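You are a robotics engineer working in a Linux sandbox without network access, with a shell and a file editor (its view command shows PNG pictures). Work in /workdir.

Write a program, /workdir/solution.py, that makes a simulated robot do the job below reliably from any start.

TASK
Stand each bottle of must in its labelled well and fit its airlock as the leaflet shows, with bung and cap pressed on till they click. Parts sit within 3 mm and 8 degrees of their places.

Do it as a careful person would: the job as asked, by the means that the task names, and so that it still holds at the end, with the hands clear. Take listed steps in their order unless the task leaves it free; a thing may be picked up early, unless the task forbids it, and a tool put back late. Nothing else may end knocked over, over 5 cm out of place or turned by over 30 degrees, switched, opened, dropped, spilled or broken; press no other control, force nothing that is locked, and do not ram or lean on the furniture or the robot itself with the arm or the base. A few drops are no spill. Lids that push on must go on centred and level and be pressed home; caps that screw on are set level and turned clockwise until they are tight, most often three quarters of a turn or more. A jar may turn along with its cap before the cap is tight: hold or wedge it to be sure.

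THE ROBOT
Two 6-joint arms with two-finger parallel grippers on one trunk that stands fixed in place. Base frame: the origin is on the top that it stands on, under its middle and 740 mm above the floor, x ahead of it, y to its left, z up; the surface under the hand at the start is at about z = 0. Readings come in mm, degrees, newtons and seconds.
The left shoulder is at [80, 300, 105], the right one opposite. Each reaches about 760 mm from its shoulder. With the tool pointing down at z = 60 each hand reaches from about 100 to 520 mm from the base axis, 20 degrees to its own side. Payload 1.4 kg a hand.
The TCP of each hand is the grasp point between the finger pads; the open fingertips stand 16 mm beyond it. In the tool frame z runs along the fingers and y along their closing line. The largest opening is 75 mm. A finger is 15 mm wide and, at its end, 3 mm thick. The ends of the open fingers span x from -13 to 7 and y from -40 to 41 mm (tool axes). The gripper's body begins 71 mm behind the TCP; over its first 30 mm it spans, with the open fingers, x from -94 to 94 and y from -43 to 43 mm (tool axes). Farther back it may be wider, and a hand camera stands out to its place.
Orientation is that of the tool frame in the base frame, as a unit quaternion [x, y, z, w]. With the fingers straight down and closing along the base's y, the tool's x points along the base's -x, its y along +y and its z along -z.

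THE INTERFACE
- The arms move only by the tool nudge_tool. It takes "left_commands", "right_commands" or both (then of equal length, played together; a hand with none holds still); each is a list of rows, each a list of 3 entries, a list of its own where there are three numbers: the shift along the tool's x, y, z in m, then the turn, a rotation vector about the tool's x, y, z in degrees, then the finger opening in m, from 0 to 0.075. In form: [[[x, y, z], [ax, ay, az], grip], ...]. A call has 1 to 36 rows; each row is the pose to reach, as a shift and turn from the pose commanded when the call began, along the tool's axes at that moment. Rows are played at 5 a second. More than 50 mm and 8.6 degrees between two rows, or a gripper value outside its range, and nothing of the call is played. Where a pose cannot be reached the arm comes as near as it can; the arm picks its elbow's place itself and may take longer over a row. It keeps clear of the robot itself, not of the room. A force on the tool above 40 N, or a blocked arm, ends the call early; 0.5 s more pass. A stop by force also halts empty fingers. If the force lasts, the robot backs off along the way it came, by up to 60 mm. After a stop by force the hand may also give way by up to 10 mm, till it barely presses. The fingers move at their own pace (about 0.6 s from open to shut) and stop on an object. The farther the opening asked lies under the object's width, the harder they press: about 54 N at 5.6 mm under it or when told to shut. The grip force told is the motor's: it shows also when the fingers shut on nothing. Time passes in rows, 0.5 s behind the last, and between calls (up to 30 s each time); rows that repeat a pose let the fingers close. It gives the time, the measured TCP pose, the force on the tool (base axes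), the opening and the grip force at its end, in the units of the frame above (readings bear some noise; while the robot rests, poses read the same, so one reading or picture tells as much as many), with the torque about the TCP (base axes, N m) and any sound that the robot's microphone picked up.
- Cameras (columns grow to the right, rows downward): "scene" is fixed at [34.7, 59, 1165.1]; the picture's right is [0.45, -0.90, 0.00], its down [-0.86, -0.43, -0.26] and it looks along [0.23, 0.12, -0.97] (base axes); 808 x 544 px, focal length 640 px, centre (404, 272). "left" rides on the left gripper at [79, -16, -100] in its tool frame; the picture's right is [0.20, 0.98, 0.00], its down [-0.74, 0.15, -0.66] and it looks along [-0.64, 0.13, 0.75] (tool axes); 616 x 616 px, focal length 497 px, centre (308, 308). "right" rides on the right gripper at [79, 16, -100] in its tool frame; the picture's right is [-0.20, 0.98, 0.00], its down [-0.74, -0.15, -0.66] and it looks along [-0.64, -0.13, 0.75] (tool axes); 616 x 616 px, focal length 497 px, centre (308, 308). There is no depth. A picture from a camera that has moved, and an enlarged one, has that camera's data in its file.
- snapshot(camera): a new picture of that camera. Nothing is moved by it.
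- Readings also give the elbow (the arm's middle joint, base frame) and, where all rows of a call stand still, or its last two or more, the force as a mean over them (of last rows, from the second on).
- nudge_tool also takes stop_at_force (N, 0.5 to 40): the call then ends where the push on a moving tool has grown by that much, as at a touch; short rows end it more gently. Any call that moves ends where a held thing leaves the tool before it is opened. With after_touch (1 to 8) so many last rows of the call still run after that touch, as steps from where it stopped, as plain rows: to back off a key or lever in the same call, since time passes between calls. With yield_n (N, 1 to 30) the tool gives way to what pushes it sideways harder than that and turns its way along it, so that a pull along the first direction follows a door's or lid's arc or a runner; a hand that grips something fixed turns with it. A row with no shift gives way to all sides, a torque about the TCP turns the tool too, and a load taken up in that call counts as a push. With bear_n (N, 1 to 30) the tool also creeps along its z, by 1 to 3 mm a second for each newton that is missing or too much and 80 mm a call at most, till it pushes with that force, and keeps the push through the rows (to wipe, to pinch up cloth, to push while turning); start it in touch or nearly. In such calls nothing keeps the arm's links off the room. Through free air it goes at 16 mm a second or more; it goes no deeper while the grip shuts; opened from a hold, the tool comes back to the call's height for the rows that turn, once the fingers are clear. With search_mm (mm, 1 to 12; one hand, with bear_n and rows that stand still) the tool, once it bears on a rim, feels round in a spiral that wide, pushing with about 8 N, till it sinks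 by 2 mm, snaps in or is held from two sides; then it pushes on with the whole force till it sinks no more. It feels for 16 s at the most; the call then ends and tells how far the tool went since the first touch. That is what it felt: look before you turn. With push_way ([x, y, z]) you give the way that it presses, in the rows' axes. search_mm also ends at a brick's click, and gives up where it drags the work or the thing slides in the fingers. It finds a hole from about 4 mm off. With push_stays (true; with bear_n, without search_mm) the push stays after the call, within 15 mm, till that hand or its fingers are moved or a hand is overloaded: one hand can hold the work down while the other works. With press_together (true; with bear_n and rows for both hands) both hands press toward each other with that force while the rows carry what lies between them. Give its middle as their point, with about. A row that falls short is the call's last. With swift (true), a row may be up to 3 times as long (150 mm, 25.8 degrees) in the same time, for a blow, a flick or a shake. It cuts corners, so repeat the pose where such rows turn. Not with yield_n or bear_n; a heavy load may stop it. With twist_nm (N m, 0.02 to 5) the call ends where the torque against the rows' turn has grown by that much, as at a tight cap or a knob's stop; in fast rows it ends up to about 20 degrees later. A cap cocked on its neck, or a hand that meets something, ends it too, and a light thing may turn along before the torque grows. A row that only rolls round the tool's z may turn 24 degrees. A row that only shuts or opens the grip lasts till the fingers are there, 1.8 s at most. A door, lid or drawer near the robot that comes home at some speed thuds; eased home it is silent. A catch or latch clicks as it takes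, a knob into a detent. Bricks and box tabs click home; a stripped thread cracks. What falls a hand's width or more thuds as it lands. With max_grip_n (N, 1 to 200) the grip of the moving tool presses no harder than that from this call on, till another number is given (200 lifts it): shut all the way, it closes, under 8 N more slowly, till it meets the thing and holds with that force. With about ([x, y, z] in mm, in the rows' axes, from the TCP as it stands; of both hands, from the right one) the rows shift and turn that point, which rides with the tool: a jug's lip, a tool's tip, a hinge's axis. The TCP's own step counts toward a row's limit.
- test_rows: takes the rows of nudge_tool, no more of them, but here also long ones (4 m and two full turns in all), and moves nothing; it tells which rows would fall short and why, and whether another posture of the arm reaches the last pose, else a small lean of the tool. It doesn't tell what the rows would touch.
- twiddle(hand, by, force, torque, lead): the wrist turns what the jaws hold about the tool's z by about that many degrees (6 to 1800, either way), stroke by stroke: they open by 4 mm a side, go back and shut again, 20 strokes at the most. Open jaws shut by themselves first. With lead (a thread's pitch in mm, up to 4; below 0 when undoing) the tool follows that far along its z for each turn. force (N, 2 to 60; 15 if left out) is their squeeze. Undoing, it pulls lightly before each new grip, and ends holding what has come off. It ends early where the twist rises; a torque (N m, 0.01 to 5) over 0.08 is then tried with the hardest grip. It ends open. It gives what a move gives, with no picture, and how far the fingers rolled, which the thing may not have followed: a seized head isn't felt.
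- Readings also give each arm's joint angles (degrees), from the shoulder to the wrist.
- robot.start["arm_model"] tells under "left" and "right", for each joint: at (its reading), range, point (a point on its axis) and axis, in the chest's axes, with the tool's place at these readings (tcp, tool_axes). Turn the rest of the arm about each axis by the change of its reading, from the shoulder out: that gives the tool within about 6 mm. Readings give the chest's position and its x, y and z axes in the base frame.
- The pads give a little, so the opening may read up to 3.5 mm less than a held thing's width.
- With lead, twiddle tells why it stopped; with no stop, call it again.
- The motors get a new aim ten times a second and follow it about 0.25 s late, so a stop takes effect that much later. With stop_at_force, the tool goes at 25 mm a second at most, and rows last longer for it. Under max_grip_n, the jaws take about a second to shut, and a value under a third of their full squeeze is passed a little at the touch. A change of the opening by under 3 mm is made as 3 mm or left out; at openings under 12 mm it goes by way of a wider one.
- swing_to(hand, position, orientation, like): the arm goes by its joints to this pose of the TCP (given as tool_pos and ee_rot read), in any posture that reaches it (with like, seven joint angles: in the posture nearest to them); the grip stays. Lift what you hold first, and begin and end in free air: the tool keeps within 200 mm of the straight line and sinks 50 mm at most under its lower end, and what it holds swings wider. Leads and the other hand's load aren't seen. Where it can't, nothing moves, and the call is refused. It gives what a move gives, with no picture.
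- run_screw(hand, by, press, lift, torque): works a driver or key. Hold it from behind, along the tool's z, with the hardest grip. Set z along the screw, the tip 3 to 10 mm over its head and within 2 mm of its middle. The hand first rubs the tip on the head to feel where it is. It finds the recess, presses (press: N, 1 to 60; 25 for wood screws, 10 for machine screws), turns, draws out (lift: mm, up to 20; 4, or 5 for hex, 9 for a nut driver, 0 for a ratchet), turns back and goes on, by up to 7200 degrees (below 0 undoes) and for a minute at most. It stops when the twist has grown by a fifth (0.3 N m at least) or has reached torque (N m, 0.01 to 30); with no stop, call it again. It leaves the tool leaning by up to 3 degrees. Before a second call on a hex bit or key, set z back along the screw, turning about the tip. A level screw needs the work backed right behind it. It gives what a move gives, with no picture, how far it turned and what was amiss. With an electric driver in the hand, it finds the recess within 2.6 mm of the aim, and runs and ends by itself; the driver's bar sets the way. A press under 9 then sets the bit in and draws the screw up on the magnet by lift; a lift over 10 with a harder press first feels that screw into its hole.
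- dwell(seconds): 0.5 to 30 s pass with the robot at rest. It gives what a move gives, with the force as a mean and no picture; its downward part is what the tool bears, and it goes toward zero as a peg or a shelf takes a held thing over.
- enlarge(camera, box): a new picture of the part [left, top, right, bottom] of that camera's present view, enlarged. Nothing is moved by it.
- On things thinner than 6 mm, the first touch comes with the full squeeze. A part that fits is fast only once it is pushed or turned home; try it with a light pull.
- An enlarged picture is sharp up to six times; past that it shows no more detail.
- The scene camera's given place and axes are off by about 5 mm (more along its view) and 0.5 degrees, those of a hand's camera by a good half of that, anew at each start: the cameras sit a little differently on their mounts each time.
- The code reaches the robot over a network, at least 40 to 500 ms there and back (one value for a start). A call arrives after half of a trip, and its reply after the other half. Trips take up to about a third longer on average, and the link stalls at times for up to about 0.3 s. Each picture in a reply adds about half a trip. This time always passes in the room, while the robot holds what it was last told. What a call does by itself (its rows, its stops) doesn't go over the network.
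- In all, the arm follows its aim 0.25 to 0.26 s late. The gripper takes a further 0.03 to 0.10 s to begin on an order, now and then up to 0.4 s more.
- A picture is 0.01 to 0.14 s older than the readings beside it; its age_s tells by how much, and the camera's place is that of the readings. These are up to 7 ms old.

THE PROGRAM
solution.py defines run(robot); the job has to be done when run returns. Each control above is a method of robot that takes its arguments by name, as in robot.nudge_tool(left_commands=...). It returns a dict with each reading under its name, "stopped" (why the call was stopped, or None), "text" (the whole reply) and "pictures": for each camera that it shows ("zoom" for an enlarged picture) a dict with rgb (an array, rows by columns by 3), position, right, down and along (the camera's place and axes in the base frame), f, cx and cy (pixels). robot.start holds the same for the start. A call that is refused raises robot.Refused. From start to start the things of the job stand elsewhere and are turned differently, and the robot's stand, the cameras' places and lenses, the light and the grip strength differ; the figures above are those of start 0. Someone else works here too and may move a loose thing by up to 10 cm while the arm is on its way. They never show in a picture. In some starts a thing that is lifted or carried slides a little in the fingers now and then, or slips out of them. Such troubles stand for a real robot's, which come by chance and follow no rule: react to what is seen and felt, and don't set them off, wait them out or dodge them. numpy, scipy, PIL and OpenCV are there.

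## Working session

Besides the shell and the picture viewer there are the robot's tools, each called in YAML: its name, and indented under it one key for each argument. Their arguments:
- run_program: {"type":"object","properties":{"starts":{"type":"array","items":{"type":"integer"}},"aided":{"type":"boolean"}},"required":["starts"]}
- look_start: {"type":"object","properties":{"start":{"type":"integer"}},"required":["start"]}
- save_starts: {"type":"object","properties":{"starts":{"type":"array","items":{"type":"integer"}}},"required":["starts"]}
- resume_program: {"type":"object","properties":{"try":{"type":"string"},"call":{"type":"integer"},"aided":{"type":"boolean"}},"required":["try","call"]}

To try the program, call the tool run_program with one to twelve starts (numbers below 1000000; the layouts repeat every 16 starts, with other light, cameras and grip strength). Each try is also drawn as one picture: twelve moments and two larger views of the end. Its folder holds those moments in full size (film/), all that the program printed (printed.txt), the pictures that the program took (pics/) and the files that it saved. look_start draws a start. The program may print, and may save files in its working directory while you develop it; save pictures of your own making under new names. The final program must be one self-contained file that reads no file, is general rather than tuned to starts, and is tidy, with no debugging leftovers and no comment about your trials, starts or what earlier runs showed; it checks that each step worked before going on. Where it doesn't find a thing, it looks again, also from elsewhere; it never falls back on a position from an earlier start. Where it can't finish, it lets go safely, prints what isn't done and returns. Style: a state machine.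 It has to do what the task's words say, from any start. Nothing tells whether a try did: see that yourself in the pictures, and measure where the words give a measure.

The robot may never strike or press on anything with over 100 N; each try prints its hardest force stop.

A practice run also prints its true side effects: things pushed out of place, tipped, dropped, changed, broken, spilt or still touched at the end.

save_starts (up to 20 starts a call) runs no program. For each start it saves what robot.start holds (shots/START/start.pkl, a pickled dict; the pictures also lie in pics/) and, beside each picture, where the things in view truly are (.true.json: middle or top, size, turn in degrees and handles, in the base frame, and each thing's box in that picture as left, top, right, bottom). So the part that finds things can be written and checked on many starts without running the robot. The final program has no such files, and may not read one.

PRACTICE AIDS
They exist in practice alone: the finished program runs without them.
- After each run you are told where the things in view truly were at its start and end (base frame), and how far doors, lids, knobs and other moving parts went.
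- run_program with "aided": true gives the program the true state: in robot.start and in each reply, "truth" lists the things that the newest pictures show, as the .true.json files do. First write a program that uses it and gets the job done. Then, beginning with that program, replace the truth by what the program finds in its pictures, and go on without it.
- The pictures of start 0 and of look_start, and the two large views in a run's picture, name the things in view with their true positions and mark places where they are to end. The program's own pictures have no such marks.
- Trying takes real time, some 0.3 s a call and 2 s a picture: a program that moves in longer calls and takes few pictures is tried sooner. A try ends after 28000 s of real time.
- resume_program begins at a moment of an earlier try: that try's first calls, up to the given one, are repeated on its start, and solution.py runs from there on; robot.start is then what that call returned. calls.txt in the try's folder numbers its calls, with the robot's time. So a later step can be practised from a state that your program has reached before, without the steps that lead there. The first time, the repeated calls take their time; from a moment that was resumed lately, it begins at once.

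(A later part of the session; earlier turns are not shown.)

```bash
cd /workdir && cat src/70_plan.py src/75_grasp.py src/77_world.py src/78_choose.py
```

```text
# ---------------------------------------------------------------------------------------------
# Finding room for the arms
# ---------------------------------------------------------------------------------------------

REST = np.array([0.0, -30.0, 85.0, -10.0, 84.0, 6.0])
MAST = beads([0, 0, 20, 55], [-60, 0, 700, 40], 14)
TRANSIT_GAP = 28.0
TALLEST, FRONT = 155.0, 550.0


def base_balls(hand):
    return beads([*arm_root(hand)[:2], 25, 42], [*arm_root(hand), 48], 3)


def keep_out(hand):
    """The space round an arm's base into which the robot does not let a hand."""
    x, y, _ = arm_root(hand)
    return np.vstack([beads([x, y, 25, 68], [x, y, 115, 68], 3), beads([x, y - 75, 10, 60], [x, y + 75, 10, 60], 2)])


def arm_balls(hand, q, every=1):
    """The balls of an arm and its open hand; every thins the hand's out."""
    return np.column_stack(body_balls(hand, q, hand_balls(hand, WIDE_OPEN)[::every]))


def balls_of(shape, pose):
    """A row of balls that covers a turned shape."""
    if shape is BOTTLE:
        balls = np.vstack([beads([0, 0, 22, 36], [0, 0, 80, 34], 3), [[0, 0, 128, 20]]])
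    else:
        end = min(shape.top / 2, 0.8 * shape.radius)
        balls = beads([0, 0, end, 1.1 * shape.radius], [0, 0, shape.top - end, 1.1 * shape.radius], 3)
    return np.hstack([pose.apply(balls[:, :3]), balls[:, 3:]])


class Room:
    """The obstacles for one arm: things, the table, the walls, the mast and the other arm."""

    def __init__(self, arm, things, other_balls, sides, wary):
        """wary: things may stand where the map has none, so the hand stays high and short of the leaflet."""
        self.arm, self.hand, self.sides, self.wary = arm, arm.hand, sides, wary
        self.balls = np.vstack([MAST, keep_out(OTHER[arm.hand]), other_balls + [0, 0, 0, 4]])
        self.blocks = [thing for thing in things if isinstance(thing.shape, Block)]
        posts = [[0.0, 0.0, 50.0, 40.0]]
        for thing in things:
            if thing.shape is RACK:
                posts += [[*thing.pose.apply([x, 0, 0])[:2], 13, 30] for x in (-70, 0, 70)]
            elif thing in self.blocks:
                continue
            elif thing.lying:
                posts += [[x, y, r, z + r] for x, y, z, r in balls_of(thing.shape, thing.pose)]
            elif thing.shape is BOTTLE:
                posts += [[*thing.middle[:2], r, thing.pose.pos[2] + top] for r, top in ((30, 102), (17, 142))]
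            else:
                posts.append([*thing.middle[:2], thing.shape.radius, thing.pose.pos[2] + thing.shape.top])
        self.posts = np.array(posts, float)

    def distances(self, centres):
        """From each point to the nearest obstacle other than the table."""
        x, y, z = (centres[..., k, None].astype(np.float32) for k in range(3))
        px, py, radius, top = self.posts.T.astype(np.float32)
        out, up = np.hypot(x - px, y - py) - radius, z - top
        nearest = np.where(np.minimum(out, up) > 0, np.hypot(out, up), np.maximum(out, up)).min(-1)
        bx, by, bz, radius = self.balls.T.astype(np.float32)
        nearest = np.minimum(nearest, (np.sqrt((x - bx) ** 2 + (y - by) ** 2 + (z - bz) ** 2) - radius).min(-1))
        for thing in self.blocks:
            local = thing.pose.local(centres)
            over = abs(local) - thing.shape.size * [0.5, 0.5, 1.0]
            distance = norm(np.maximum(over, 0)) + np.minimum(over.max(-1), 0)
            if thing.shape is EASEL:
                foot, top = easel_face([0], (0, 1))
                distance = np.maximum(distance, (local - foot) @ np.cross([1, 0, 0], unit(top - foot)))
            nearest = np.minimum(nearest, distance)
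        return np.minimum(nearest, np.minimum(self.sides[1] - centres[..., 1], centres[..., 1] - self.sides[0]))

    def gap(self, q, tool_balls, low=False):
        """The least gap round an arm for joint angles (..., 6); low lets fingers and load near the table."""
        centres, radii = body_balls(self.hand, q, tool_balls)
        count, upper = len(tool_balls), slice(len(tool_balls), len(tool_balls) + 5)
        floor = centres[..., 2] - radii + 4
        if low:
            floor[..., :FINGER_BALLS] += 22 * (tool_balls[:FINGER_BALLS, 2] > -25)
        if self.wary:
            floor[..., :count] = np.minimum(floor - TALLEST, FRONT - centres[..., 0] - radii)[..., :count]
        gaps = np.minimum(self.distances(centres) - radii, floor).min(-1)
        base = keep_out(self.hand)
        own = np.concatenate([np.broadcast_to(base[:, :3], centres.shape[:-2] + (len(base), 3)), centres[..., upper, :]], -2)
        apart = norm(centres[..., :count, None, :] - own[..., None, :, :]) - radii[:count, None]
        return np.minimum(gaps, (apart - np.concatenate([base[:, 3], radii[upper]])).min((-1, -2)))

    def open_to(self, eyes, points):
        """Whether the points (..., 3) are in plain sight of the eyes (..., 3)."""
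        return np.all([self.distances(points + share * (eyes - points)) > 0 for share in np.linspace(0.06, 0.9, 9)], 0)


def between(start, goal, step=3.0):
    return np.linspace(start, goal, int(abs(goal - start).max() / step) + 2)


def route(room, start, goal, tool_balls, upright=None):
    """Joint corners from start to goal through free air (a lazily checked road map), or None.
    upright: a direction in tool axes that has to keep pointing up."""
    hand, random = room.hand, np.random.default_rng(0)
    ends = [forward(hand, q) for q in (start, goal)]
    end_gaps = [room.gap(q, tool_balls) for q in (start, goal)]
    least_offset = min(room.arm.wrist_room(np.array([start, goal])).min() - 3, 40.0)

    def free(q):
        pos, rot = links(hand, q)[3]
        wanted = np.min([np.minimum(gap - 3 + 0.2 * norm(pos - end.pos), TRANSIT_GAP)
                         for end, gap in zip(ends, end_gaps)], 0)
        fine = (room.gap(q, tool_balls) > wanted) & (room.arm.wrist_room(q) > least_offset)
        return fine if upright is None else fine & ((rot @ upright)[:, 2] > np.cos(np.radians(14)))

    count = 500
    bearing, far = random.uniform(-110, 110, count), random.uniform(170, 520, count)
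    spots = arm_root(hand) + (level(bearing) * far).T + UP * random.uniform(60, 330, (count, 1))
    if upright is None:
        turns = tool_rot(bearing + random.normal(0, 15, count), random.uniform(25, 90, count))
    else:
        turns = tool_rot(bearing + random.normal(0, 20, count), np.degrees(np.arctan2(-upright[0], -upright[2])))
    nodes = [inverse(hand, spots, turns)]
    for end in ends:
        inward = unit((arm_root(hand) - end.pos) * [1, 1, 0])
        moves = lattice((-40, 0, 40, 90), [0], (30, 60, 100, 150, 200))
        nodes.insert(0, inverse(hand, end.pos + moves[:, :1] * inward + moves * UP, np.tile(end.rot, (len(moves), 1, 1))))
    nodes = np.vstack(nodes)
    nodes = nodes[room.arm.usable(nodes)]
    nodes = np.vstack([start, goal, nodes[free(nodes)][:160]])
    lengths = norm((nodes[:, None] - nodes) * [1.5, 1.2, 1, 0.6, 0.5, 0.3]) + 8
    checked = set()
    for _ in range(600):
        total, previous = dijkstra(lengths, indices=1, return_predecessors=True)
        if np.isinf(total[0]):
            return None
        path = [0]
        while path[-1] != 1:
            path.append(previous[path[-1]])
        for a, b in zip(path, path[1:]):
            if (a, b) not in checked and not free(between(nodes[a], nodes[b])).all():
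                lengths[a, b] = lengths[b, a] = 0.0
                break
            checked.add((a, b))
        else:
            return nodes[path]
    return None


def timed(corners, speed):
    """Rows along the corners that ease in and out at each; speed is in degrees a row."""
    rows = []
    for start, goal in zip(corners, corners[1:]):
        count = int(1.3 * (abs(goal - start) * [1.2, 1.2, 1.2, 0.8, 0.7, 0.7]).max() / speed) + 2
        share = np.arange(1, count + 1) / count
        rows += list(start + (share - 0.6 * np.sin(2 * np.pi * share) / (2 * np.pi))[:, None] * (goal - start))
    return np.array(rows)


def viewpoints(room, camera, points, rises, facing=None, weights=None):
    """Joint angles from which a hand's camera sees most of the points, best first, each with its rating.
    rises: the range of the camera's elevation; facing: the normal of the face on which the points lie;
    weights: what each point counts, where they lie too far apart for one view."""
    random, count = np.random.default_rng(1), 12000
    bearing = random.uniform(-180, 180, count) if facing is None else heading(facing) + random.uniform(-75, 75, count)
    rot = tool_rot(bearing + 180, 90 - random.uniform(*rises, count)) @ about(2, random.uniform(-180, 180, count))
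    away, far = -rot[:, :, 2], random.uniform(260, 450, count)
    rot = rot @ about(1, random.uniform(12, 28, count))
    shares = np.full(len(points), 1 / len(points)) if weights is None else weights / weights.sum()
    eyes = far[:, None] * away + (points.mean(0) if weights is None else random.choice(points, count, p=shares))
    tcp = eyes - rot @ camera.mount.pos
    q = inverse(room.hand, tcp, rot)
    fine = np.flatnonzero(room.arm.usable(q, 6.0) & (tcp[:, 2] > room.wary * (TALLEST + 45)))[:500]
    fine = fine[room.gap(q[fine], hand_balls(room.hand, WIDE_OPEN)) > 35]
    q, eyes, rot = q[fine], eyes[fine], rot[fine]
    lens = camera.lens(Pose(np.zeros(3)))
    pixels = lens.project((points - eyes[:, None]) @ rot + camera.mount.pos)
    seen = lens.inside(pixels, 30) & (pixels[..., 1] < lens.project(FINGERTIP)[1] - 20) & (norm(points - eyes[:, None]) < 560)
    seen[seen] = room.open_to(np.broadcast_to(eyes[:, None], seen.shape + (3,))[seen],
                              np.broadcast_to(points, seen.shape + (3,))[seen])
    squareness = 1.0 if facing is None else np.clip(away[fine] @ facing / 0.55, 0, 1)
    ratings = seen @ shares * squareness * (1 - far[fine] / 3000 - (abs(q[:, 5]) + abs(q[:, 4] - 90)) / 1500)
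    return [(ratings[k], q[k]) for k in np.argsort(-ratings)]


# ---------------------------------------------------------------------------------------------
# The pieces, and the ways in which a hand can meet them
# ---------------------------------------------------------------------------------------------

@dataclass(frozen=True, eq=False)
class Piece:
    """How a piece is held and how it sits on what is below it."""
    shape: object
    pad: tuple              # the point of the pads (tool x, z) that holds it
    height: float           # the place on its axis that lies there
    width: float
    squeeze: float          # N
    seat: float             # its foot's height over the bottle's foot
    entry: float            # how far over its seat it first meets the piece below
    clear: float            # how far over its seat it passes everything below
    shown: object           # what shows of it when it is seated
    below: object           # what shows of the piece below
    weight: float = 0.1     # N
    clicks: bool = False
    play: bool = False      # it sits with play, so the hand has to centre it

    @property
    def opening(self):
        return self.width + 18.0

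    def grip(self, tilt):
        """Its pose in tool axes when its axis and the fingers make this angle."""
        rot = tool_rot(0.0, tilt).T
        return Pose(np.array([self.pad[0], 0.0, self.pad[1]]) - self.height * rot[:, 2], rot)


STEPS = ("bottle", "bung", "cup", "bell", "cap")
PIECES = {
    **dict.fromkeys(FLAVOURS, Piece(BOTTLE, (-3, 3), 137, 33, 60, 0, 28, 28, Portion(BOTTLE, 40), HOLDER,
                                    weight=4.5, play=True)),
    "bung": Piece(BUNG, (0, 12), 25.5, 32, 25, 126, 16, 16, Portion(BUNG), BOTTLE, clicks=True),
    "cup": Piece(CUP, (-2, 6), 43, 34, 25, 134, 20, 20, Portion(CUP, 20), BUNG),
    "bell": Piece(BELL, (0, 12), 29.5, 19, 20, 168.3, 30, 30, Portion(BELL, 20), Portion(CUP, 20), play=True),
    "cap": Piece(CAP, (-1, 9), 16.5, 41, 25, 182, 8, 20, Portion(CAP), Portion(CUP, 20, 10), clicks=True),
}
TILTS = np.arange(-56, 141, 7)
SPINS = np.arange(-180.0, 180.0, 7.5)
STAND_OFF, RETREAT, LEEWAY = 80.0, 38.0, 20.0

# The tool's ways from a stance: (up, back along the fingers, gap needed there).
PICK_MOVES = ((0, 0, 2), (0, 30, 4), (45, 0, 4), (0, STAND_OFF, 12))


def fit_moves(piece):
    return (0, 0, 3), (0, RETREAT, 4), (piece.clear + 5, 0, 4), (piece.clear + LEEWAY, 0, 10)


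def backed(tool, distance):
    return tool.shifted(-distance * tool.axis)


@dataclass
class Stance:
    """The tool's pose when a hand holds a piece at some place, and how awkward that is."""
    hand: str
    tilt: float
    tool: Pose
    cost: float


def stances(room, piece, part, moves, failed, tilts=TILTS, spins=SPINS):
    """The best stance for each tilt at which the hand can meet a piece, by (hand, tilt).
    Those like the stances that have failed cost more."""
    hand, moves = room.hand, np.array(moves, float)
    grips = [piece.grip(tilt).inverse() for tilt in tilts]
    spun = part.rot @ about(2, spins)
    pos = np.vstack([part.pos + spun @ grip.pos for grip in grips])
    rot = np.vstack([spun @ grip.rot for grip in grips])
    shifts = moves[:, 0, None, None] * UP - moves[:, 1, None, None] * rot[..., 2]
    q = inverse(hand, pos + shifts, np.broadcast_to(rot, shifts.shape + (3,)))
    slack, wrist = room.arm.slack(q), room.arm.wrist_room(q).min(0)
    fine = (slack[0] > 1.5) & (slack.min(0) > -2.5) & (wrist > 34) & (abs(rot[:, 2, 1]) < 0.15) & (rot[:, 2, 2] < 0.2)
    if not fine.any():
        return {}
    q, pos, rot, tilt = q[:, fine], pos[fine], rot[fine], np.repeat(tilts, len(spins))[fine]
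    slack, wrist = slack.min(0)[fine], wrist[fine]
    spare = (room.gap(q, hand_balls(hand, piece.opening), low=True) - moves[:, 2:]).min(0)
    eyes = (pos + shifts[[0, -1]][:, fine]) + rot @ hand_balls(hand, 0)[-1, :3]
    heights = np.linspace(max(piece.height - 45, 4), piece.shape.top, 3)
    hidden = 1 - room.open_to(eyes[..., None, :], part.along(heights[:, None])).mean((0, 2))
    cost = ((np.maximum(16 - spare, 0) / 5) ** 2 + (np.maximum(16 - slack, 0) / 6) ** 2 + 8 * hidden
            + (np.maximum(90 - wrist, 0) / 25) ** 2 + 15 * ((slack < 1.5) | (wrist < 48))
            + ((q[0, :, 4] - 90) / 35) ** 2 + (q[0, :, 5] / 70) ** 2 + (rot[:, 2, 1] / 0.1) ** 2)
    for stance in failed:
        if stance.hand == hand and norm(stance.tool.pos - part.along(piece.height)) < 30:
            cost += 3.0 + 12.0 * (rot[:, :, 2] @ stance.tool.axis > np.cos(np.radians(16)))
    found = {}
    for k in np.argsort(-cost):
        if spare[k] > 0:
            found[hand, tilt[k]] = Stance(hand, tilt[k], Pose(pos[k], rot[k]), cost[k])
    return found


# ---------------------------------------------------------------------------------------------
# The map of the table
# ---------------------------------------------------------------------------------------------

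TABLE = lattice(range(30, 720, 3), range(-780, 880, 3), [0])
CELLS = spaced(TABLE, 30) + 20 * UP


def within_reach(hand):
< truncated lines 292-393 >
...hout)]

    def loose(self, *names):
        return [thing for thing in self.others if thing.name in names]

    def likeliest(self, name):
        return sorted(self.loose(name), key=self.trust, reverse=True)[:self.expected(name)]

    def expected(self, name):
        """How many things of this name should lie about."""
        return KINDS[name].count - sum(thing.name == name for thing in self.stacks())

    def missing(self):
        """The names of the things that are not all known for sure."""
        names = [name for name in PIECES if sum(self.trust(thing) > 0.3 for thing in self.loose(name)) < self.expected(name)]
        return names if self.holder is not None and self.holder.quality > 0.55 else names + ["holder"]

    def doubtful(self):
        """The things that may be among the missing ones."""
        missing = self.missing()
        return [thing for thing in self.things() if thing.name in missing and (thing is self.holder or self.trust(thing) <= 0.3)]

    def sides(self):
        """The range of y that is known to be free of walls."""
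        places = [0.0] + [thing.pose.pos[1] for thing in self.loose(*PIECES) if thing.quality > 0.4]
        return min(-430.0, min(places) - 130), max(430.0, max(places) + 130)

    def trust(self, thing):
        """Things that a hand has looked for in vain count less."""
        return thing.quality * 0.6 ** sum(name == thing.name and norm(place - thing.middle) < 20
                                          for name, place in self.misses)

    def lose(self, thing):
        """Strikes out a thing that a hand has not found in its place."""
        self.others.remove(thing)
        self.misses.append((thing.name, thing.middle))
        self.interest[near(thing.middle, 130)] = 3.0

    def hide_fixed(self, view):
        """Masks the leaflet, which shows pictures of the pieces, and what has been built."""
        view.hide([easel.pose.apply(easel_face((-210, 210), (0, 1))) for easel in self.loose("leaflet")], 6)
        view.hide(hulls_of(self.stacks()), 8)

    def spot(self, view):
        """Notes with a view the things that it shows, in its camera's axes."""
        places, found = TABLE[view.covers(TABLE + 20 * UP)], []
        with view.masking():
            if not view.close and not self.wells:
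                found += detect(view, [KINDS["leaflet"]], lattice(range(540, 800, 12), range(-504, 620, 12), [0]))[:1]
                view.hide([easel.pose.apply(easel_face((-210, 210), (0, 1))) for easel in found], 6)
            self.hide_fixed(view)
            holders = detect(view, [KINDS["holder"]], places, 0.25)[:1]
            with view.masking():
                view.hide(hulls_of(holders + [self.holder] * bool(self.wells)))
                found += detect(view, [KINDS["rack"]], places, 0.2)
            bottles = detect(view, [KINDS[name] for name in FLAVOURS if self.expected(name)], places, 0.15)
            with view.masking():
                view.hide(hulls_of(bottles), 2)
                parts = detect(view, [kind for kind in PART_KINDS if self.expected(kind.name)], places, 0.25)
            for thing in holders + bottles + parts if view.close else ():
                thing.pose = locate(view, thing.shape, thing.pose, 6.0, 3.0).pose
        view.found = [replace(thing, pose=view.eye.inverse() @ thing.pose) for thing in found + holders + bottles + parts]
        view.maps.clear()

    def merge(self, view):
        """Keeps the likeliest of the things that a view shows and of those known before."""
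        found = [grounded(view, thing) for thing in view.found]
        for thing in found:
            if thing.name == "holder":
                self.merge_holder(thing)
        with view.masking():
            self.hide_fixed(view)
            for name in ("leaflet", "rack", *PIECES):
                things = [thing for thing in found if thing.name == name]
                for old in self.loose(name):
                    twin = next((thing for thing in things if same(thing, old)), None)
                    if twin is not None:
                        things.remove(twin)
                    elif name in PIECES and (view.close or old.overhead) and self.in_plain_sight(view, old):
                        old.quality *= 0.5
                    self.others[self.others.index(old)] = old if twin is None else combined(twin, old)
                ranked = sorted(self.loose(name) + things, key=self.trust, reverse=True)
                self.others = [thing for thing in self.others if thing.name != name]
                self.others += [thing for rank, thing in enumerate(ranked) if self.trust(thing)
                                > (0.15 if rank < self.expected(name) else 0.45 if name in PIECES else 1.0)]
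            view.hide(hulls_of(self.loose(*FLAVOURS)))
            self.interest[cells_shown(view)] *= 0.25 if view.close else np.clip(view.blur(CELLS.mean(0)) / 25, 0.1, 0.7)
            self.interest[view.covers(CELLS)] *= 0.4 if view.close else 1.0

    def in_plain_sight(self, view, thing):
        points = np.vstack(thing.hulls())
        nearer = [other for other in self.things(thing) if other.shape in (BOTTLE, HOLDER)
                  and norm(other.middle - view.eye.pos) < norm(thing.middle - view.eye.pos)]
        with view.masking():
            view.hide(hulls_of(nearer), 2)
            return (view.covers(points) & view.shows(view.project(points))).mean() > 0.95

    def merge_holder(self, new):
        """The holder is taken to be elsewhere only if it shows there well, or better than before."""
        old = self.holder or new
        if new.pose.rot[:, 0] @ old.pose.rot[:, 0] < 0:
            new.pose = new.pose @ Pose(np.zeros(3), about(2, 180.0))
        if same(new, old) and angle_between(new.pose.rot[:, 0], old.pose.rot[:, 0]) < 6:
            self.holder = combined(new, old)
        elif new.quality > min(old.quality, 0.55):
            self.holder = new

    def review(self, view):
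        self.spot(view)
        self.merge(view)

    def read_wells(self, view):
        """Learns which must belongs in which well, if enough of the labels show."""
        with view.masking():
            view.hide(hulls_of(self.loose(*PIECES)), 4)
            result = locate(view, HOLDER, self.holder.pose, 14.0, 2.0)
            wells = read_labels(view, result.pose) if result.support > 0.6 else {}
        if len(wells) >= (2 if view.close and self.holder.quality > 0.55 else 3):
            spare = iter(well for well in WELLS if well not in wells.values())
            self.wells = {flavour: wells[flavour] if flavour in wells else next(spare) for flavour in FLAVOURS}
            self.holder.quality = max(self.holder.quality, 0.7)


# ---------------------------------------------------------------------------------------------
# Choosing the next move
# ---------------------------------------------------------------------------------------------

RELAY_COST = 14.0


@dataclass
class Move:
    """A thing goes from one stance to another: onto the stack of a flavour, or to a spot on the table."""
    thing: Thing
    pick: Stance
    put: Stance
    goal: Pose
    flavour: str
    cost: float


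def least_cost(ways):
    return min([stance.cost for stance in ways.values()], default=99.0)


def cheapest(moves):
    return min(moves, key=lambda move: move.cost, default=None)


class Planner:
    def __init__(self, world, hands):
        self.world, self.hands = world, hands
        self.tried = []

    def room(self, side, without=None, other=None, wary=False):
        """other: balls that stand for the other arm; by default it is taken as it is."""
        other = self.hands[OTHER[side]].body() if other is None else other
        return Room(self.hands[side].arm, self.world.things(without), other, self.world.sides(), wary)

    def free_room(self, side, without=None, wary=False):
        """The room for an arm once the other is parked."""
        return self.room(side, without, arm_balls(OTHER[side], self.hands[OTHER[side]].parking, 3), wary)

    def lookouts(self, stance, flavour):
        """Joint angles from which the other hand can watch a bottle go into its well, best first."""
        side, seat = OTHER[stance.hand], self.world.seat(flavour, 0)
        tools = stance.tool, stance.tool.shifted(50 * UP), backed(stance.tool, RETREAT)
        room = self.room(side, other=np.vstack([arm_balls(stance.hand, inverse(stance.hand, tool.pos, tool.rot), 3)
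                                                for tool in tools]))
        points = np.vstack([seat.apply(np.vstack([arc(38, 34, count=8), arc(25, 75, count=4), arc(25, 125, count=4)])),
                            self.world.holder.pose.apply(lattice((-140, -48, 48, 140), (-46, 46), [44]))])
        return viewpoints(room, self.hands[side].camera, points, (25, 55))

    def ways(self, piece, pose, without, moves, **options):
        """The stances of both hands at a place."""
        found = {}
        for side in SIDE:
            found.update(stances(self.free_room(side, without), piece, pose, moves, self.tried, **options))
        return found

    def seatings(self, flavour, step):
        piece = PIECES[self.world.name(flavour, step)]
        found = self.ways(piece, self.world.seat(flavour, step), flavour, fit_moves(piece),
                          tilts=TILTS[(TILTS > 10) & (TILTS < 96)])
        for stance in found.values():
            stance.cost += min(((stance.tilt - 32) / 12) ** 2, 25.0 if piece.clicks else 6.0)
        for side in SIDE if step == 0 else ():
            own = sorted((stance for stance in found.values() if stance.hand == side), key=lambda stance: stance.cost)
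            rating = max([rating for rating, _ in self.lookouts(own[0], flavour)] if own else [], default=0.0)
            for stance in own:
                stance.cost += 50.0 * max(0.55 - rating, 0.0)
        return found

    def urgent_first(self, flavours, step):
        """The stacks in the order of how much harder they get once the others have grown."""
        losses = {}
        for flavour in flavours:
            now = least_cost(self.seatings(flavour, step))
            with self.world.grown(set(flavours) - {flavour}, step + 1):
                losses[flavour] = least_cost(self.seatings(flavour, step)) - now + 0.1 * now
        return sorted(flavours, key=losses.get, reverse=True)

    def spots(self, thing):
        """Free places on the table, well apart, those that both arms reach easily first."""
        low, high = self.world.sides()
        places = lattice(range(130, 560, 20), np.arange(low + 130, high - 129, 20), [15])
        space = np.min([self.free_room(side, thing).distances(places) for side in SIDE], 0)
        reaches = np.array([norm(places - arm_root(side)) for side in SIDE])
        cost = (np.maximum(110 - space, 0) + 0.5 * np.maximum(reaches.max(0) - 440, 0)
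                + np.maximum(260 - reaches.min(0), 0))
        cost[space < thing.shape.radius + 30] = np.inf
        chosen = []
        while len(chosen) < 10 and np.isfinite(cost.min()):
            chosen.append(places[cost.argmin()] * [1, 1, 0])
            cost[norm(places - places[cost.argmin()]) < 75] = np.inf
        return chosen

    def relays(self, thing):
        """The poses in which a thing could be set down and taken anew, each with its stances."""
        piece, rests = PIECES[thing.name], [Pose(np.zeros(3))]
        if thing.shape is CUP:
            rests = [Pose(np.zeros(3), about(2, yaw)) @ LYING["cup"].rest for yaw in range(0, 360, 45)]
        poses = [rest.shifted(spot) for spot in self.spots(thing) for rest in rests]
        return [(pose, self.ways(piece, pose, thing, PICK_MOVES, spins=SPINS[::2])) for pose in poses]

    def best_move(self, thing, picks, flavour, seatings, step):
        """The direct move of a thing, or None."""
        goal = self.world.seat(flavour, step)
        return cheapest(Move(thing, picks[key], seatings[key], goal, flavour, picks[key].cost + seatings[key].cost)
                        for key in picks if key in seatings)

    def relayed_move(self, thing, picks, seatings):
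        """The first move of the best way by one or more spots on the table, or None."""
        relays = [(pose, ways) for pose, ways in self.relays(thing) if ways]
        remaining, moves = {key: stance.cost for key, stance in seatings.items()}, []
        for _ in range(3):
            onward = [min([ways[key].cost + remaining[key] for key in ways if key in remaining], default=np.inf)
                      for _, ways in relays]
            for (pose, ways), rest in zip(relays, onward):
                for key, put in ways.items():
                    cost = put.cost + RELAY_COST + rest
                    remaining[key] = min(remaining.get(key, np.inf), cost)
                    if key in picks and np.isfinite(cost):
                        moves.append(Move(thing, picks[key], put, pose, None, picks[key].cost + cost))
        return cheapest(moves)

    def laying(self, thing, picks):
        """The best move of a thing to a spot on the table from one of these stances, or None."""
        return cheapest(Move(thing, picks[key], ways[key], pose, None, picks[key].cost + ways[key].cost)
                        for pose, ways in self.relays(thing) for key in picks if key in ways)

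    def timely_move(self):
        """A move that brings a piece in before the stacks bar the way to it, or None."""
        for step, name in list(enumerate(STEPS))[1:]:
            for thing in self.world.likeliest(name):
                picks = self.ways(PIECES[name], thing.pose, thing, PICK_MOVES)
                with self.world.grown(FLAVOURS, step):
                    later = least_cost(self.ways(PIECES[name], thing.pose, thing, PICK_MOVES))
                    move = self.laying(thing, picks) if later > least_cost(picks) + RELAY_COST else None
                if move is not None and move.cost + RELAY_COST < later:
                    return move
        return None

    def choose(self, flavours, step):
        """The next move towards giving these stacks the piece of this step, or None."""
        move = None if self.world.stacks() else self.timely_move()
        if move is not None:
            return move
        for flavour in self.urgent_first(flavours, step):
            name, seatings = self.world.name(flavour, step), self.seatings(flavour, step)
            picks = {thing: self.ways(PIECES[name], thing.pose, thing, PICK_MOVES) for thing in self.world.likeliest(name)}
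            moves = [self.best_move(thing, picks[thing], flavour, seatings, step) for thing in picks]
            if seatings and not any(move and move.cost < RELAY_COST for move in moves):
                moves += [self.relayed_move(thing, picks[thing], seatings) for thing in picks if picks[thing]]
            if any(moves):
                return min(filter(None, moves), key=lambda move: move.cost + 4 * (1 - self.world.trust(move.thing)))
        return None
```

```bash
cd /workdir && sed -n 1,115p src/77_world.py
```

```text
# ---------------------------------------------------------------------------------------------
# The map of the table
# ---------------------------------------------------------------------------------------------

TABLE = lattice(range(30, 720, 3), range(-780, 880, 3), [0])
CELLS = spaced(TABLE, 30) + 20 * UP


def within_reach(hand):
    """For each cell, how well this hand could work there, from 0 to 1."""
    reach = norm(CELLS - arm_root(hand))
    return (CELLS[:, 0] > 50) * (reach > 140) * np.clip((720 - reach) / 200, 0, 1)


def near(places, distance):
    """Which cells lie within this distance of any of the places."""
    return (norm((CELLS[:, None] - np.reshape(places, (-1, 3)))[..., :2]) < distance).any(1)


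def cells_shown(view):
    return view.covers(CELLS) & view.shows(view.project(CELLS[:, None] + arc(20, 0, count=6))).all(1)


def parking_places(arm, eye):
    """Joint angles that hold an arm high over its own side, and the cells that each hides from eye."""
    q = np.array(list(itertools.product(range(-50, 51, 25), range(-60, 1, 15), range(35, 136, 25),
                                        range(-70, 51, 30), REST[4:5], REST[5:])), float)
    centres, radii = body_balls(arm.hand, q, hand_balls(arm.hand, WIDE_OPEN)[::3])
    x, y, z = centres[..., 0], centres[..., 1] * SIDE[arm.hand], centres[..., 2]
    fine = ((x - radii > -300) & (x + radii < 480) & (y - radii > 90) & (y + radii < 415)).all(1)
    fine &= ((z - radii)[:, :16] > 290).all(1) & arm.usable(q, 6.0) & (q[:, 1:4].sum(1) > 15)
    offsets = centres[fine] - eye
    along = offsets @ unit(CELLS - eye).T
    return q[fine], (norm(offsets)[..., None] ** 2 - along ** 2 < (radii[:, None] + 15) ** 2).any(1)


def hulls_of(things):
    return [cloud for thing in things for cloud in thing.hulls()]


def grounded(view, thing):
    """A thing found in a view, set square on the table where its line of sight meets it."""
    pose = view.eye @ thing.pose
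    pivot = pose.along(thing.shape.pivot)
    if pose.axis[2] < 0.7:
        rest = Pose(np.zeros(3), about(2, heading(pose.axis))) @ LYING[thing.name].rest
    else:
        rest = Pose(np.zeros(3), about(2, heading(pose.rot[:, 0])))
    ray, resting = pivot - view.eye.pos, rest.along(thing.shape.pivot)
    shift = pivot + (resting[2] - pivot[2]) / min(ray[2], -0.2 * norm(ray)) * ray - resting
    return Thing(thing.name, rest.shifted(shift * [1, 1, 0]), thing.quality, view.blur(pivot), not view.close)


def same(thing, other):
    gate = 6 + 1.5 * np.hypot(thing.blur, other.blur)
    return thing.lying == other.lying and norm(thing.middle - other.middle) < gate


def combined(new, old):
    """One thing from two sightings of it; the sharper one tells its place."""
    sharper = new if new.blur <= old.blur else old
    return replace(sharper, quality=max(new.quality, old.quality), overhead=new.overhead or old.overhead)


class World:
    """What stands where: the holder with what is built in its wells, and everything else.
    interest: for each cell, how likely it is to hide something."""

    def __init__(self):
        self.holder = None
        self.others = []
        self.wells = {}
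        self.built = dict.fromkeys(FLAVOURS, 0)
        self.misses = []
        self.interest = np.maximum(*map(within_reach, SIDE))

    @contextmanager
    def grown(self, flavours, height):
        """Within this block these stacks count as built up to so many pieces."""
        built = self.built
        self.built = {**built, **dict.fromkeys(flavours, height)}
        try:
            yield
        finally:
            self.built = built

    def name(self, flavour, step):
        return STEPS[step] if step else flavour

    def seat(self, flavour, step):
        height = WELL_FLOOR + PIECES[self.name(flavour, step)].seat
        return Pose(self.holder.pose.apply([self.wells[flavour], 0, height]))

    def support(self, flavour, step):
        """The thing on which the piece of this step sits."""
        step -= 1 + (STEPS[step] == "cap")
        return self.holder if step < 0 else Thing(self.name(flavour, step), self.seat(flavour, step))

    def standing_on(self, flavour, step):
        """What already stands on that thing."""
        return self.stack(flavour)[3:] if step else self.stacks()

    def stack(self, flavour):
        return [Thing(self.name(flavour, step), self.seat(flavour, step)) for step in range(self.built[flavour])]

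    def stacks(self, without=None):
        return [thing for flavour in FLAVOURS if flavour != without for thing in self.stack(flavour)]

    def things(self, without=None):
        """Everything but one loose thing, or but the stack of one flavour."""
        return [thing for thing in [self.holder, *self.others, *self.stacks(without)] if thing not in (None, without)]

    def loose(self, *names):
        return [thing for thing in self.others if thing.name in names]
```

```bash
cd /workdir && cat src/80_hand.py
```

```text
# ---------------------------------------------------------------------------------------------
# A hand that steers by its camera
# ---------------------------------------------------------------------------------------------

FULL_GRIP, HARDEST_PUSH = 60.0, 42.0


def surroundings(shape, pose, margin):
    """Points that frame a shape with some room round it."""
    cloud = pose.apply(np.vstack(shape.hulls()))
    return np.vstack([cloud + margin * way for way in np.vstack([np.eye(3), -np.eye(3)])])


def carried_to(tool, held, goal):
    """The tool pose nearest in turn to tool that puts a held thing (in tool axes) on goal's axis and foot."""
    rot = aligning((tool @ held).axis, goal.axis) @ tool.rot
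    return Pose(goal.pos - rot @ held.pos, rot)


def squared(pose):
    """The same turned solid, with its y as near the tool's y as can be."""
    x = unit(np.cross([0, 1, 0], pose.axis))
    return Pose(pose.pos, np.column_stack([x, np.cross(pose.axis, x), pose.axis]))


def plain(result, shape):
    """Whether enough of a fitted outline lies on edges."""
    return result.support >= (0.4 if shape.top == BOTTLE.top else 0.55)


def sure(result, shape, what):
    if not plain(result, shape):
        raise Setback(f"{what} is not to be seen where it should be")
    return result.pose


def sought(view, shape, pose, spread, lean):
    return locate(view, shape, pose, spread, 3.0) if spread > 10 else track(view, shape, pose, spread, lean)


class Site:
    """The thing below a seat, with its pose as the hand that works there finds it."""

    def __init__(self, hand, below, seat, standing, around):
        """below, seat, the things standing on below and those around it are as on the map."""
        self.hand, self.name, self.shape = hand, below.name, hand.piece.below
        self.pose, self.seat = below.pose, below.pose.local(seat.pos)
        self.cover = [below.pose.local(cloud) for cloud in hulls_of(standing)]
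        self.around = [cloud - below.pose.pos for cloud in hulls_of(around)]
        self.eye = None

    def over(self, gap):
        return Pose(self.pose.apply(self.seat + gap * UP), self.pose.rot)

    def frame(self, pose, margin):
        if self.shape is HOLDER:
            return surroundings(HOLDER, pose, margin)
        return pose.apply(np.vstack([arc(22 + margin, self.shape.top + z) for z in (margin, -40)]))

    def mask_nearer(self, view):
        way = unit((view.eye.pos - self.pose.pos) * [1, 1, 0])
        view.hide([self.pose.pos + cloud for cloud in self.around if cloud.mean(0) @ way > 40], 2.0)

    def find_below(self, view, pose, spread, covered):
        """covered: the piece may hide too much of the thing below, which then is taken to have stayed."""
        view.hide([pose.apply(cloud) for cloud in self.cover], 3.0)
        result = sought(view, self.shape, pose, spread, 1.0)
        return pose if covered and not plain(result, self.shape) else sure(result, self.shape, f"the {self.name} below")

    def sight(self, name, shape, pose, spread, covered=False):
        """Finds a piece near pose and the thing below in one picture; returns the piece's pose."""
        view = self.hand.camera.look(np.vstack([surroundings(shape, pose, 8), self.frame(self.pose, spread + 3)]))
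        self.mask_nearer(view)
        pose = sure(track(view, shape, pose, 3.5, 2.0), shape, f"the {name}")
        view.hide([pose.apply(cloud) for cloud in shape.hulls()], 0.7)
        self.pose = self.find_below(view, self.pose, spread, covered)
        self.eye = self.pose.local(view.eye.pos) - self.seat
        return pose

    def miss(self, pose, height):
        """How far a point on a piece's axis is from its place, and the line of sight to it."""
        return self.over(height).local(pose.along(height)), unit(self.eye - height * UP)

    def beside(self, pose):
        """How far off the middle a bottle rests; its known height makes up for the camera's poor sense of distance."""
        miss, ray = self.miss(pose, 40.0)
        return (miss - np.clip(miss[2], -3, 3) / ray[2] * ray) * [1, 1, 0]


class WatchedSite(Site):
    """A site that the load hides from its own hand, so that the other hand looks on."""

    def __init__(self, hand, below, seat, standing, watcher):
        super().__init__(hand, below, seat, standing, [])
        self.watcher, self.seen = watcher, below.pose

    def sight(self, name, shape, pose, spread, covered=False):
        link = self.seen @ self.pose.inverse()
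        seen = link @ pose
        view = self.watcher.camera.look(np.vstack([surroundings(shape, seen, spread), self.frame(self.seen, spread)]))
        balls = arm_balls(self.hand.side, self.hand.arm.joints)
        view.hide_balls(np.column_stack([link.apply(balls[:, :3]), balls[:, 3]]), 0)
        seen = sure(sought(view, shape, seen, spread, 1.0), shape, f"the {name}")
        view.hide([seen.apply(cloud) for cloud in shape.hulls()], 1.5)
        for margin in (spread, 2.0)[spread < 10:]:
            with view.masking():
                self.seen = self.find_below(view, self.seen, margin, covered)
        self.pose = self.seen.turned(aligning(seen.axis, pose.axis), seen.pos).shifted(pose.pos - seen.pos)
        self.eye = self.seen.local(view.eye.pos) - self.seat
        return pose


class Hand:
    """load: the thing in its fingers, in tool axes."""

    def __init__(self, link, side):
        self.side = side
        self.arm = Arm(link, side)
        self.camera = HandCamera(self.arm)
        self.parking = REST
        self.load = None

    @property
    def piece(self):
        return PIECES[self.load.name]

    def balls(self):
        balls = hand_balls(self.side, max(self.arm.opening, self.arm.grip))
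        return balls if self.load is None else np.vstack([balls, balls_of(self.load.shape, self.load.pose)])

    def body(self, every=3):
        """Balls that cover the arm and its load; every thins the hand's out."""
        balls = [arm_balls(self.side, self.arm.joints, every)]
        if self.load is not None:
            balls.append(balls_of(self.load.shape, self.arm.pose @ self.load.pose))
        return np.vstack(balls)

    def travel(self, room, goal):
        """Goes through free air to joint angles."""
        if np.isnan(goal).any():
            raise Setback(f"the {self.side} arm cannot reach there")
        if abs(goal - self.arm.joints).max() < 1.5:
            return
        full = self.load is not None and self.load.shape is BOTTLE
        corners = route(room, self.arm.joints, goal, self.balls(), self.load.pose.axis if full else None)
        if corners is None:
            raise NoWay(f"no free way for the {self.side} arm")
        self.arm.follow(timed(corners, 4.0 if full else 6.0))

    def reachable(self, tool, centre):
        """The tool's pose, pitched a little about centre if a joint would otherwise pass its limit."""
        options = [tool.turned(turn(angle * tool.rot[:, 1]), centre) for angle in (0, 1.5, -1.5, 3, -3, 5, -5, 7, -7)]
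        return next((option for option in options if self.arm.slack(self.arm.solve(option)) > 0.5), tool)

    def steer(self, tool, point, step, free=True):
        """Goes to a pose, with most care for one point (in tool axes)."""
        goal = tool.apply(point)
        tool = self.reachable(tool, goal)
        if norm(self.arm.pose.apply(point) - goal) > 4.0 or self.arm.pose.apart(tool)[1] > 2.0:
            self.arm.glide(tool, step, free)
        self.arm.trim(point, goal, free)
        if free and norm(self.arm.pose.apply(point) - goal) > 7.0:
            raise Setback(f"the {self.side} hand does not get where it is sent")

    def withdraw(self, distance):
        """Draws the fingers back along their length."""
        goal = backed(self.arm.pose, distance)
        self.arm.glide(self.reachable(goal, goal.pos))

    def rise(self, shift, free=True):
        """Returns how far the hand has stayed behind."""
        goal = self.arm.pose.shifted(shift)
        self.arm.glide(self.reachable(goal, goal.pos), free=free)
        return norm(goal.pos - self.arm.pose.pos)

    # -- Taking a thing

    def find(self, thing):
        """The pose of a thing of the map, as this hand finds it."""
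        view = self.camera.look()
        result = locate(view, thing.shape, thing.pose, 14 + thing.blur, 8 if thing.lying else 3)
        pose = sure(result, thing.shape, f"the {thing.name}")
        if thing.shape is BOTTLE and not could_hold(view, pose, thing.name):
            raise Setback(f"that bottle does not hold the {thing.name} must")
        return pose

    def straddle(self, name, shape, pose, tilt):
        """Brings the open fingers round a piece, of which shape shows; returns its pose."""
        piece, start = PIECES[name], self.arm.pose
        grip = piece.grip(tilt)
        for distance, tolerance in ((30, 5.0), (0, 1.8)):
            for _ in range(4):
                goal = backed(carried_to(start, grip, pose), distance)
                pad = grip.along(piece.height)
                self.steer(goal, pad, 12.0)
                view = self.camera.look(surroundings(shape, pose, 10))
                pose = sure(track(view, shape, pose), shape, f"the {name}")
                miss = self.arm.pose.local(pose.along(piece.height)) - pad - distance * UP
                if norm(miss) < tolerance:
                    break
        return pose

    def shut(self, name, pose):
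        """Shuts the fingers on the piece at pose."""
        piece = PIECES[name]
        self.arm.set_grip(0.0, max_grip_n=piece.squeeze)
        self.arm.hold(4)
        held = self.arm.pose.inverse() @ pose
        self.arm.lever = held.along(piece.height) * [1, 0, 1]
        self.load = Thing(name, squared(held.shifted(self.arm.lever - held.along(piece.height))))
        if not self.holds():
            raise Setback(f"the fingers have not got the {name}")

    def holds(self):
        return self.load is not None and 0.55 * self.piece.width < self.arm.opening < self.piece.width + 5

    def lift(self):
        pose = self.arm.pose @ self.load.pose
        self.arm.carry(self.piece.weight)
        self.rise(45 * (pose.axis if pose.axis[2] > 0.98 else UP))
        self.see_load()

    def outline(self):
        """The shape of the load; the rubber bung gives in the grip."""
        if not self.holds():
            raise Setback(f"the {self.load.name} has left the fingers")
        share = min((self.arm.opening + 1) / self.piece.width, 1.0)
        return Squeezed(BUNG, share) if self.load.shape is BUNG else self.load.shape

    def see_load(self):
        """Measures how the load lies in the fingers."""
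        shape, pose = self.outline(), self.arm.pose @ self.load.pose
        view = self.camera.look(surroundings(shape, pose, 8))
        pose = sure(track(view, shape, pose, 3.5, 2.0), shape, f"the {self.load.name} in the hand")
        self.load.pose = squared(self.arm.pose.inverse() @ pose)

    # -- Putting it in its place

    def measure(self, site, spread=4.0, inserted=False):
        """Where the load's foot is, from its seat."""
        shape = self.outline()
        shape = self.piece.shown if inserted and shape is self.load.shape else shape
        pose = site.sight(self.load.name, shape, self.arm.pose @ self.load.pose, spread, inserted)
        self.load.pose = squared(self.arm.pose.inverse() @ pose)
        return site.over(0).local(pose.pos)

    def depth(self, site):
        """How far the load has to rise to be well clear of its site."""
        return self.piece.clear + 15 - site.over(0).local((self.arm.pose @ self.load.pose).pos)[2]

    def lower(self, goal):
        """Takes the load to where it may touch something."""
        self.arm.glide(self.reachable(carried_to(self.arm.pose, self.load.pose, goal), goal.pos), 6.0, free=False)

    def hover(self, site, gap, tolerance, tries=5, inserted=False):
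        """Centres the load over its seat; returns how far it is still off."""
        for _ in range(tries):
            self.steer(carried_to(self.arm.pose, self.load.pose, site.over(gap)), self.load.pose.pos, 8.0, not inserted)
            miss = self.measure(site, inserted=inserted) - gap * UP
            if norm(miss[:2]) < tolerance and abs(miss[2]) < tolerance + 1.5:
                break
        return norm(miss[:2])

    def push(self, site, force):
        self.arm.bear(self.seated, force * site.pose.axis)

    def aim_at_seat(self, site):
        seat = site.over(0)
        self.seated = self.arm.solve(self.reachable(carried_to(self.arm.pose, self.load.pose, seat), seat.pos))

    def enter(self, site):
        """Dips the load a little way past the rim below; tells whether it went in."""
        piece = self.piece
        if self.hover(site, piece.entry + 3, 1.2 if piece.play else 0.8) > 2.5:
            raise Setback(f"the {self.load.name} will not stay over its seat")
        dipped = carried_to(self.arm.pose, self.load.pose, site.over(max(piece.entry - 9, 2)))
        self.steer(dipped, self.load.pose.pos, 6.0, False)
        return self.measure(site, inserted=True)[2] < piece.entry - 3

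    def insert(self, site):
        """Lowers the load into its seat, as far as it goes without force."""
        piece = self.piece
        self.hover(site, piece.clear + 8, 4.0)
        if not any(self.enter(site) for _ in range(4)):
            raise Setback(f"the {self.load.name} stays on the rim")
        gap = 4.0 * piece.play
        self.aim_at_seat(site)
        self.lower(site.over(gap))
        if not piece.play:
            self.push(site, 8.0 if piece.clicks else 5.0)
        if self.measure(site, 6.0, inserted=True)[2] > gap + (5.0 if piece.play or piece.clicks else 2.5):
            raise Setback(f"the {self.load.name} has not gone in")

    def centre(self, site):
        """Centres a load that sits with play. A bottle is set down; a bell drops the last bit."""
        if self.load.shape is not BOTTLE:
            self.hover(site, 2.5, 0.7, 4, inserted=True)
            return
        aside = np.zeros(3)
        for _ in range(4):
            goal = site.over(0).shifted(site.pose.rot @ aside)
            self.steer(carried_to(self.arm.pose, self.load.pose, goal.shifted(4 * goal.axis)), self.load.pose.pos, 6.0, False)
            self.lower(goal.shifted(-4 * goal.axis))
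            self.measure(site, inserted=True)
            beside = site.beside(self.arm.pose @ self.load.pose)
            if norm(beside) < 1.0:
                break
            aside -= 0.85 * beside
        self.unburden()

    def unburden(self):
        """Lets the table or the seat take the load over."""
        self.arm.carry(0.0)
        self.arm.bear(self.arm.joints)

    def press(self, site, clicks):
        """Pushes ever harder until there is a click beyond the count of clicks, then eases off."""
        self.arm.set_grip(0.0, max_grip_n=FULL_GRIP)
        for force in np.arange(15.0, HARDEST_PUSH + 1, 3.0):
            if self.arm.link.clicks == clicks:
                self.arm.stroke(self.seated, site.pose.axis, force)
        self.push(site, 1.0)

    def set_down(self, goal):
        """Lowers the load on to the table at goal; returns the pose in which it has come to rest."""
        self.see_load()
        self.steer(carried_to(self.arm.pose, self.load.pose, goal.shifted(12 * UP)), self.load.pose.pos, 8.0)
        for depth in range(-2, 20, 4):
            self.lower(goal.shifted(-depth * UP))
            if (self.arm.pose @ self.load.pose).pos[2] - goal.pos[2] > 4.0 - depth:
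                break
        self.unburden()
        return self.arm.pose @ self.load.pose

    def let_go(self):
        opening = self.piece.opening if self.load else max(self.arm.grip, self.arm.opening)
        self.load = None
        self.arm.carry(0.0)
        self.arm.set_grip(opening, max_grip_n=200)
        self.arm.hold(2)

    def inspect(self, name, site):
        """The pose of a piece that should sit on a site, and whether it sits there well."""
        piece = PIECES[name]
        pose = site.sight(name, piece.shown, site.over(0), 5.0)
        miss, ray = site.miss(pose, piece.shown.above)
        slack = 2.5 * (piece.shape is BOTTLE)
        return pose, (norm(np.cross(miss, ray)) < 2.0 + slack and abs(miss @ ray) < 7.0 + slack
                      and angle_between(pose.axis, site.pose.axis) < 6.0)
```

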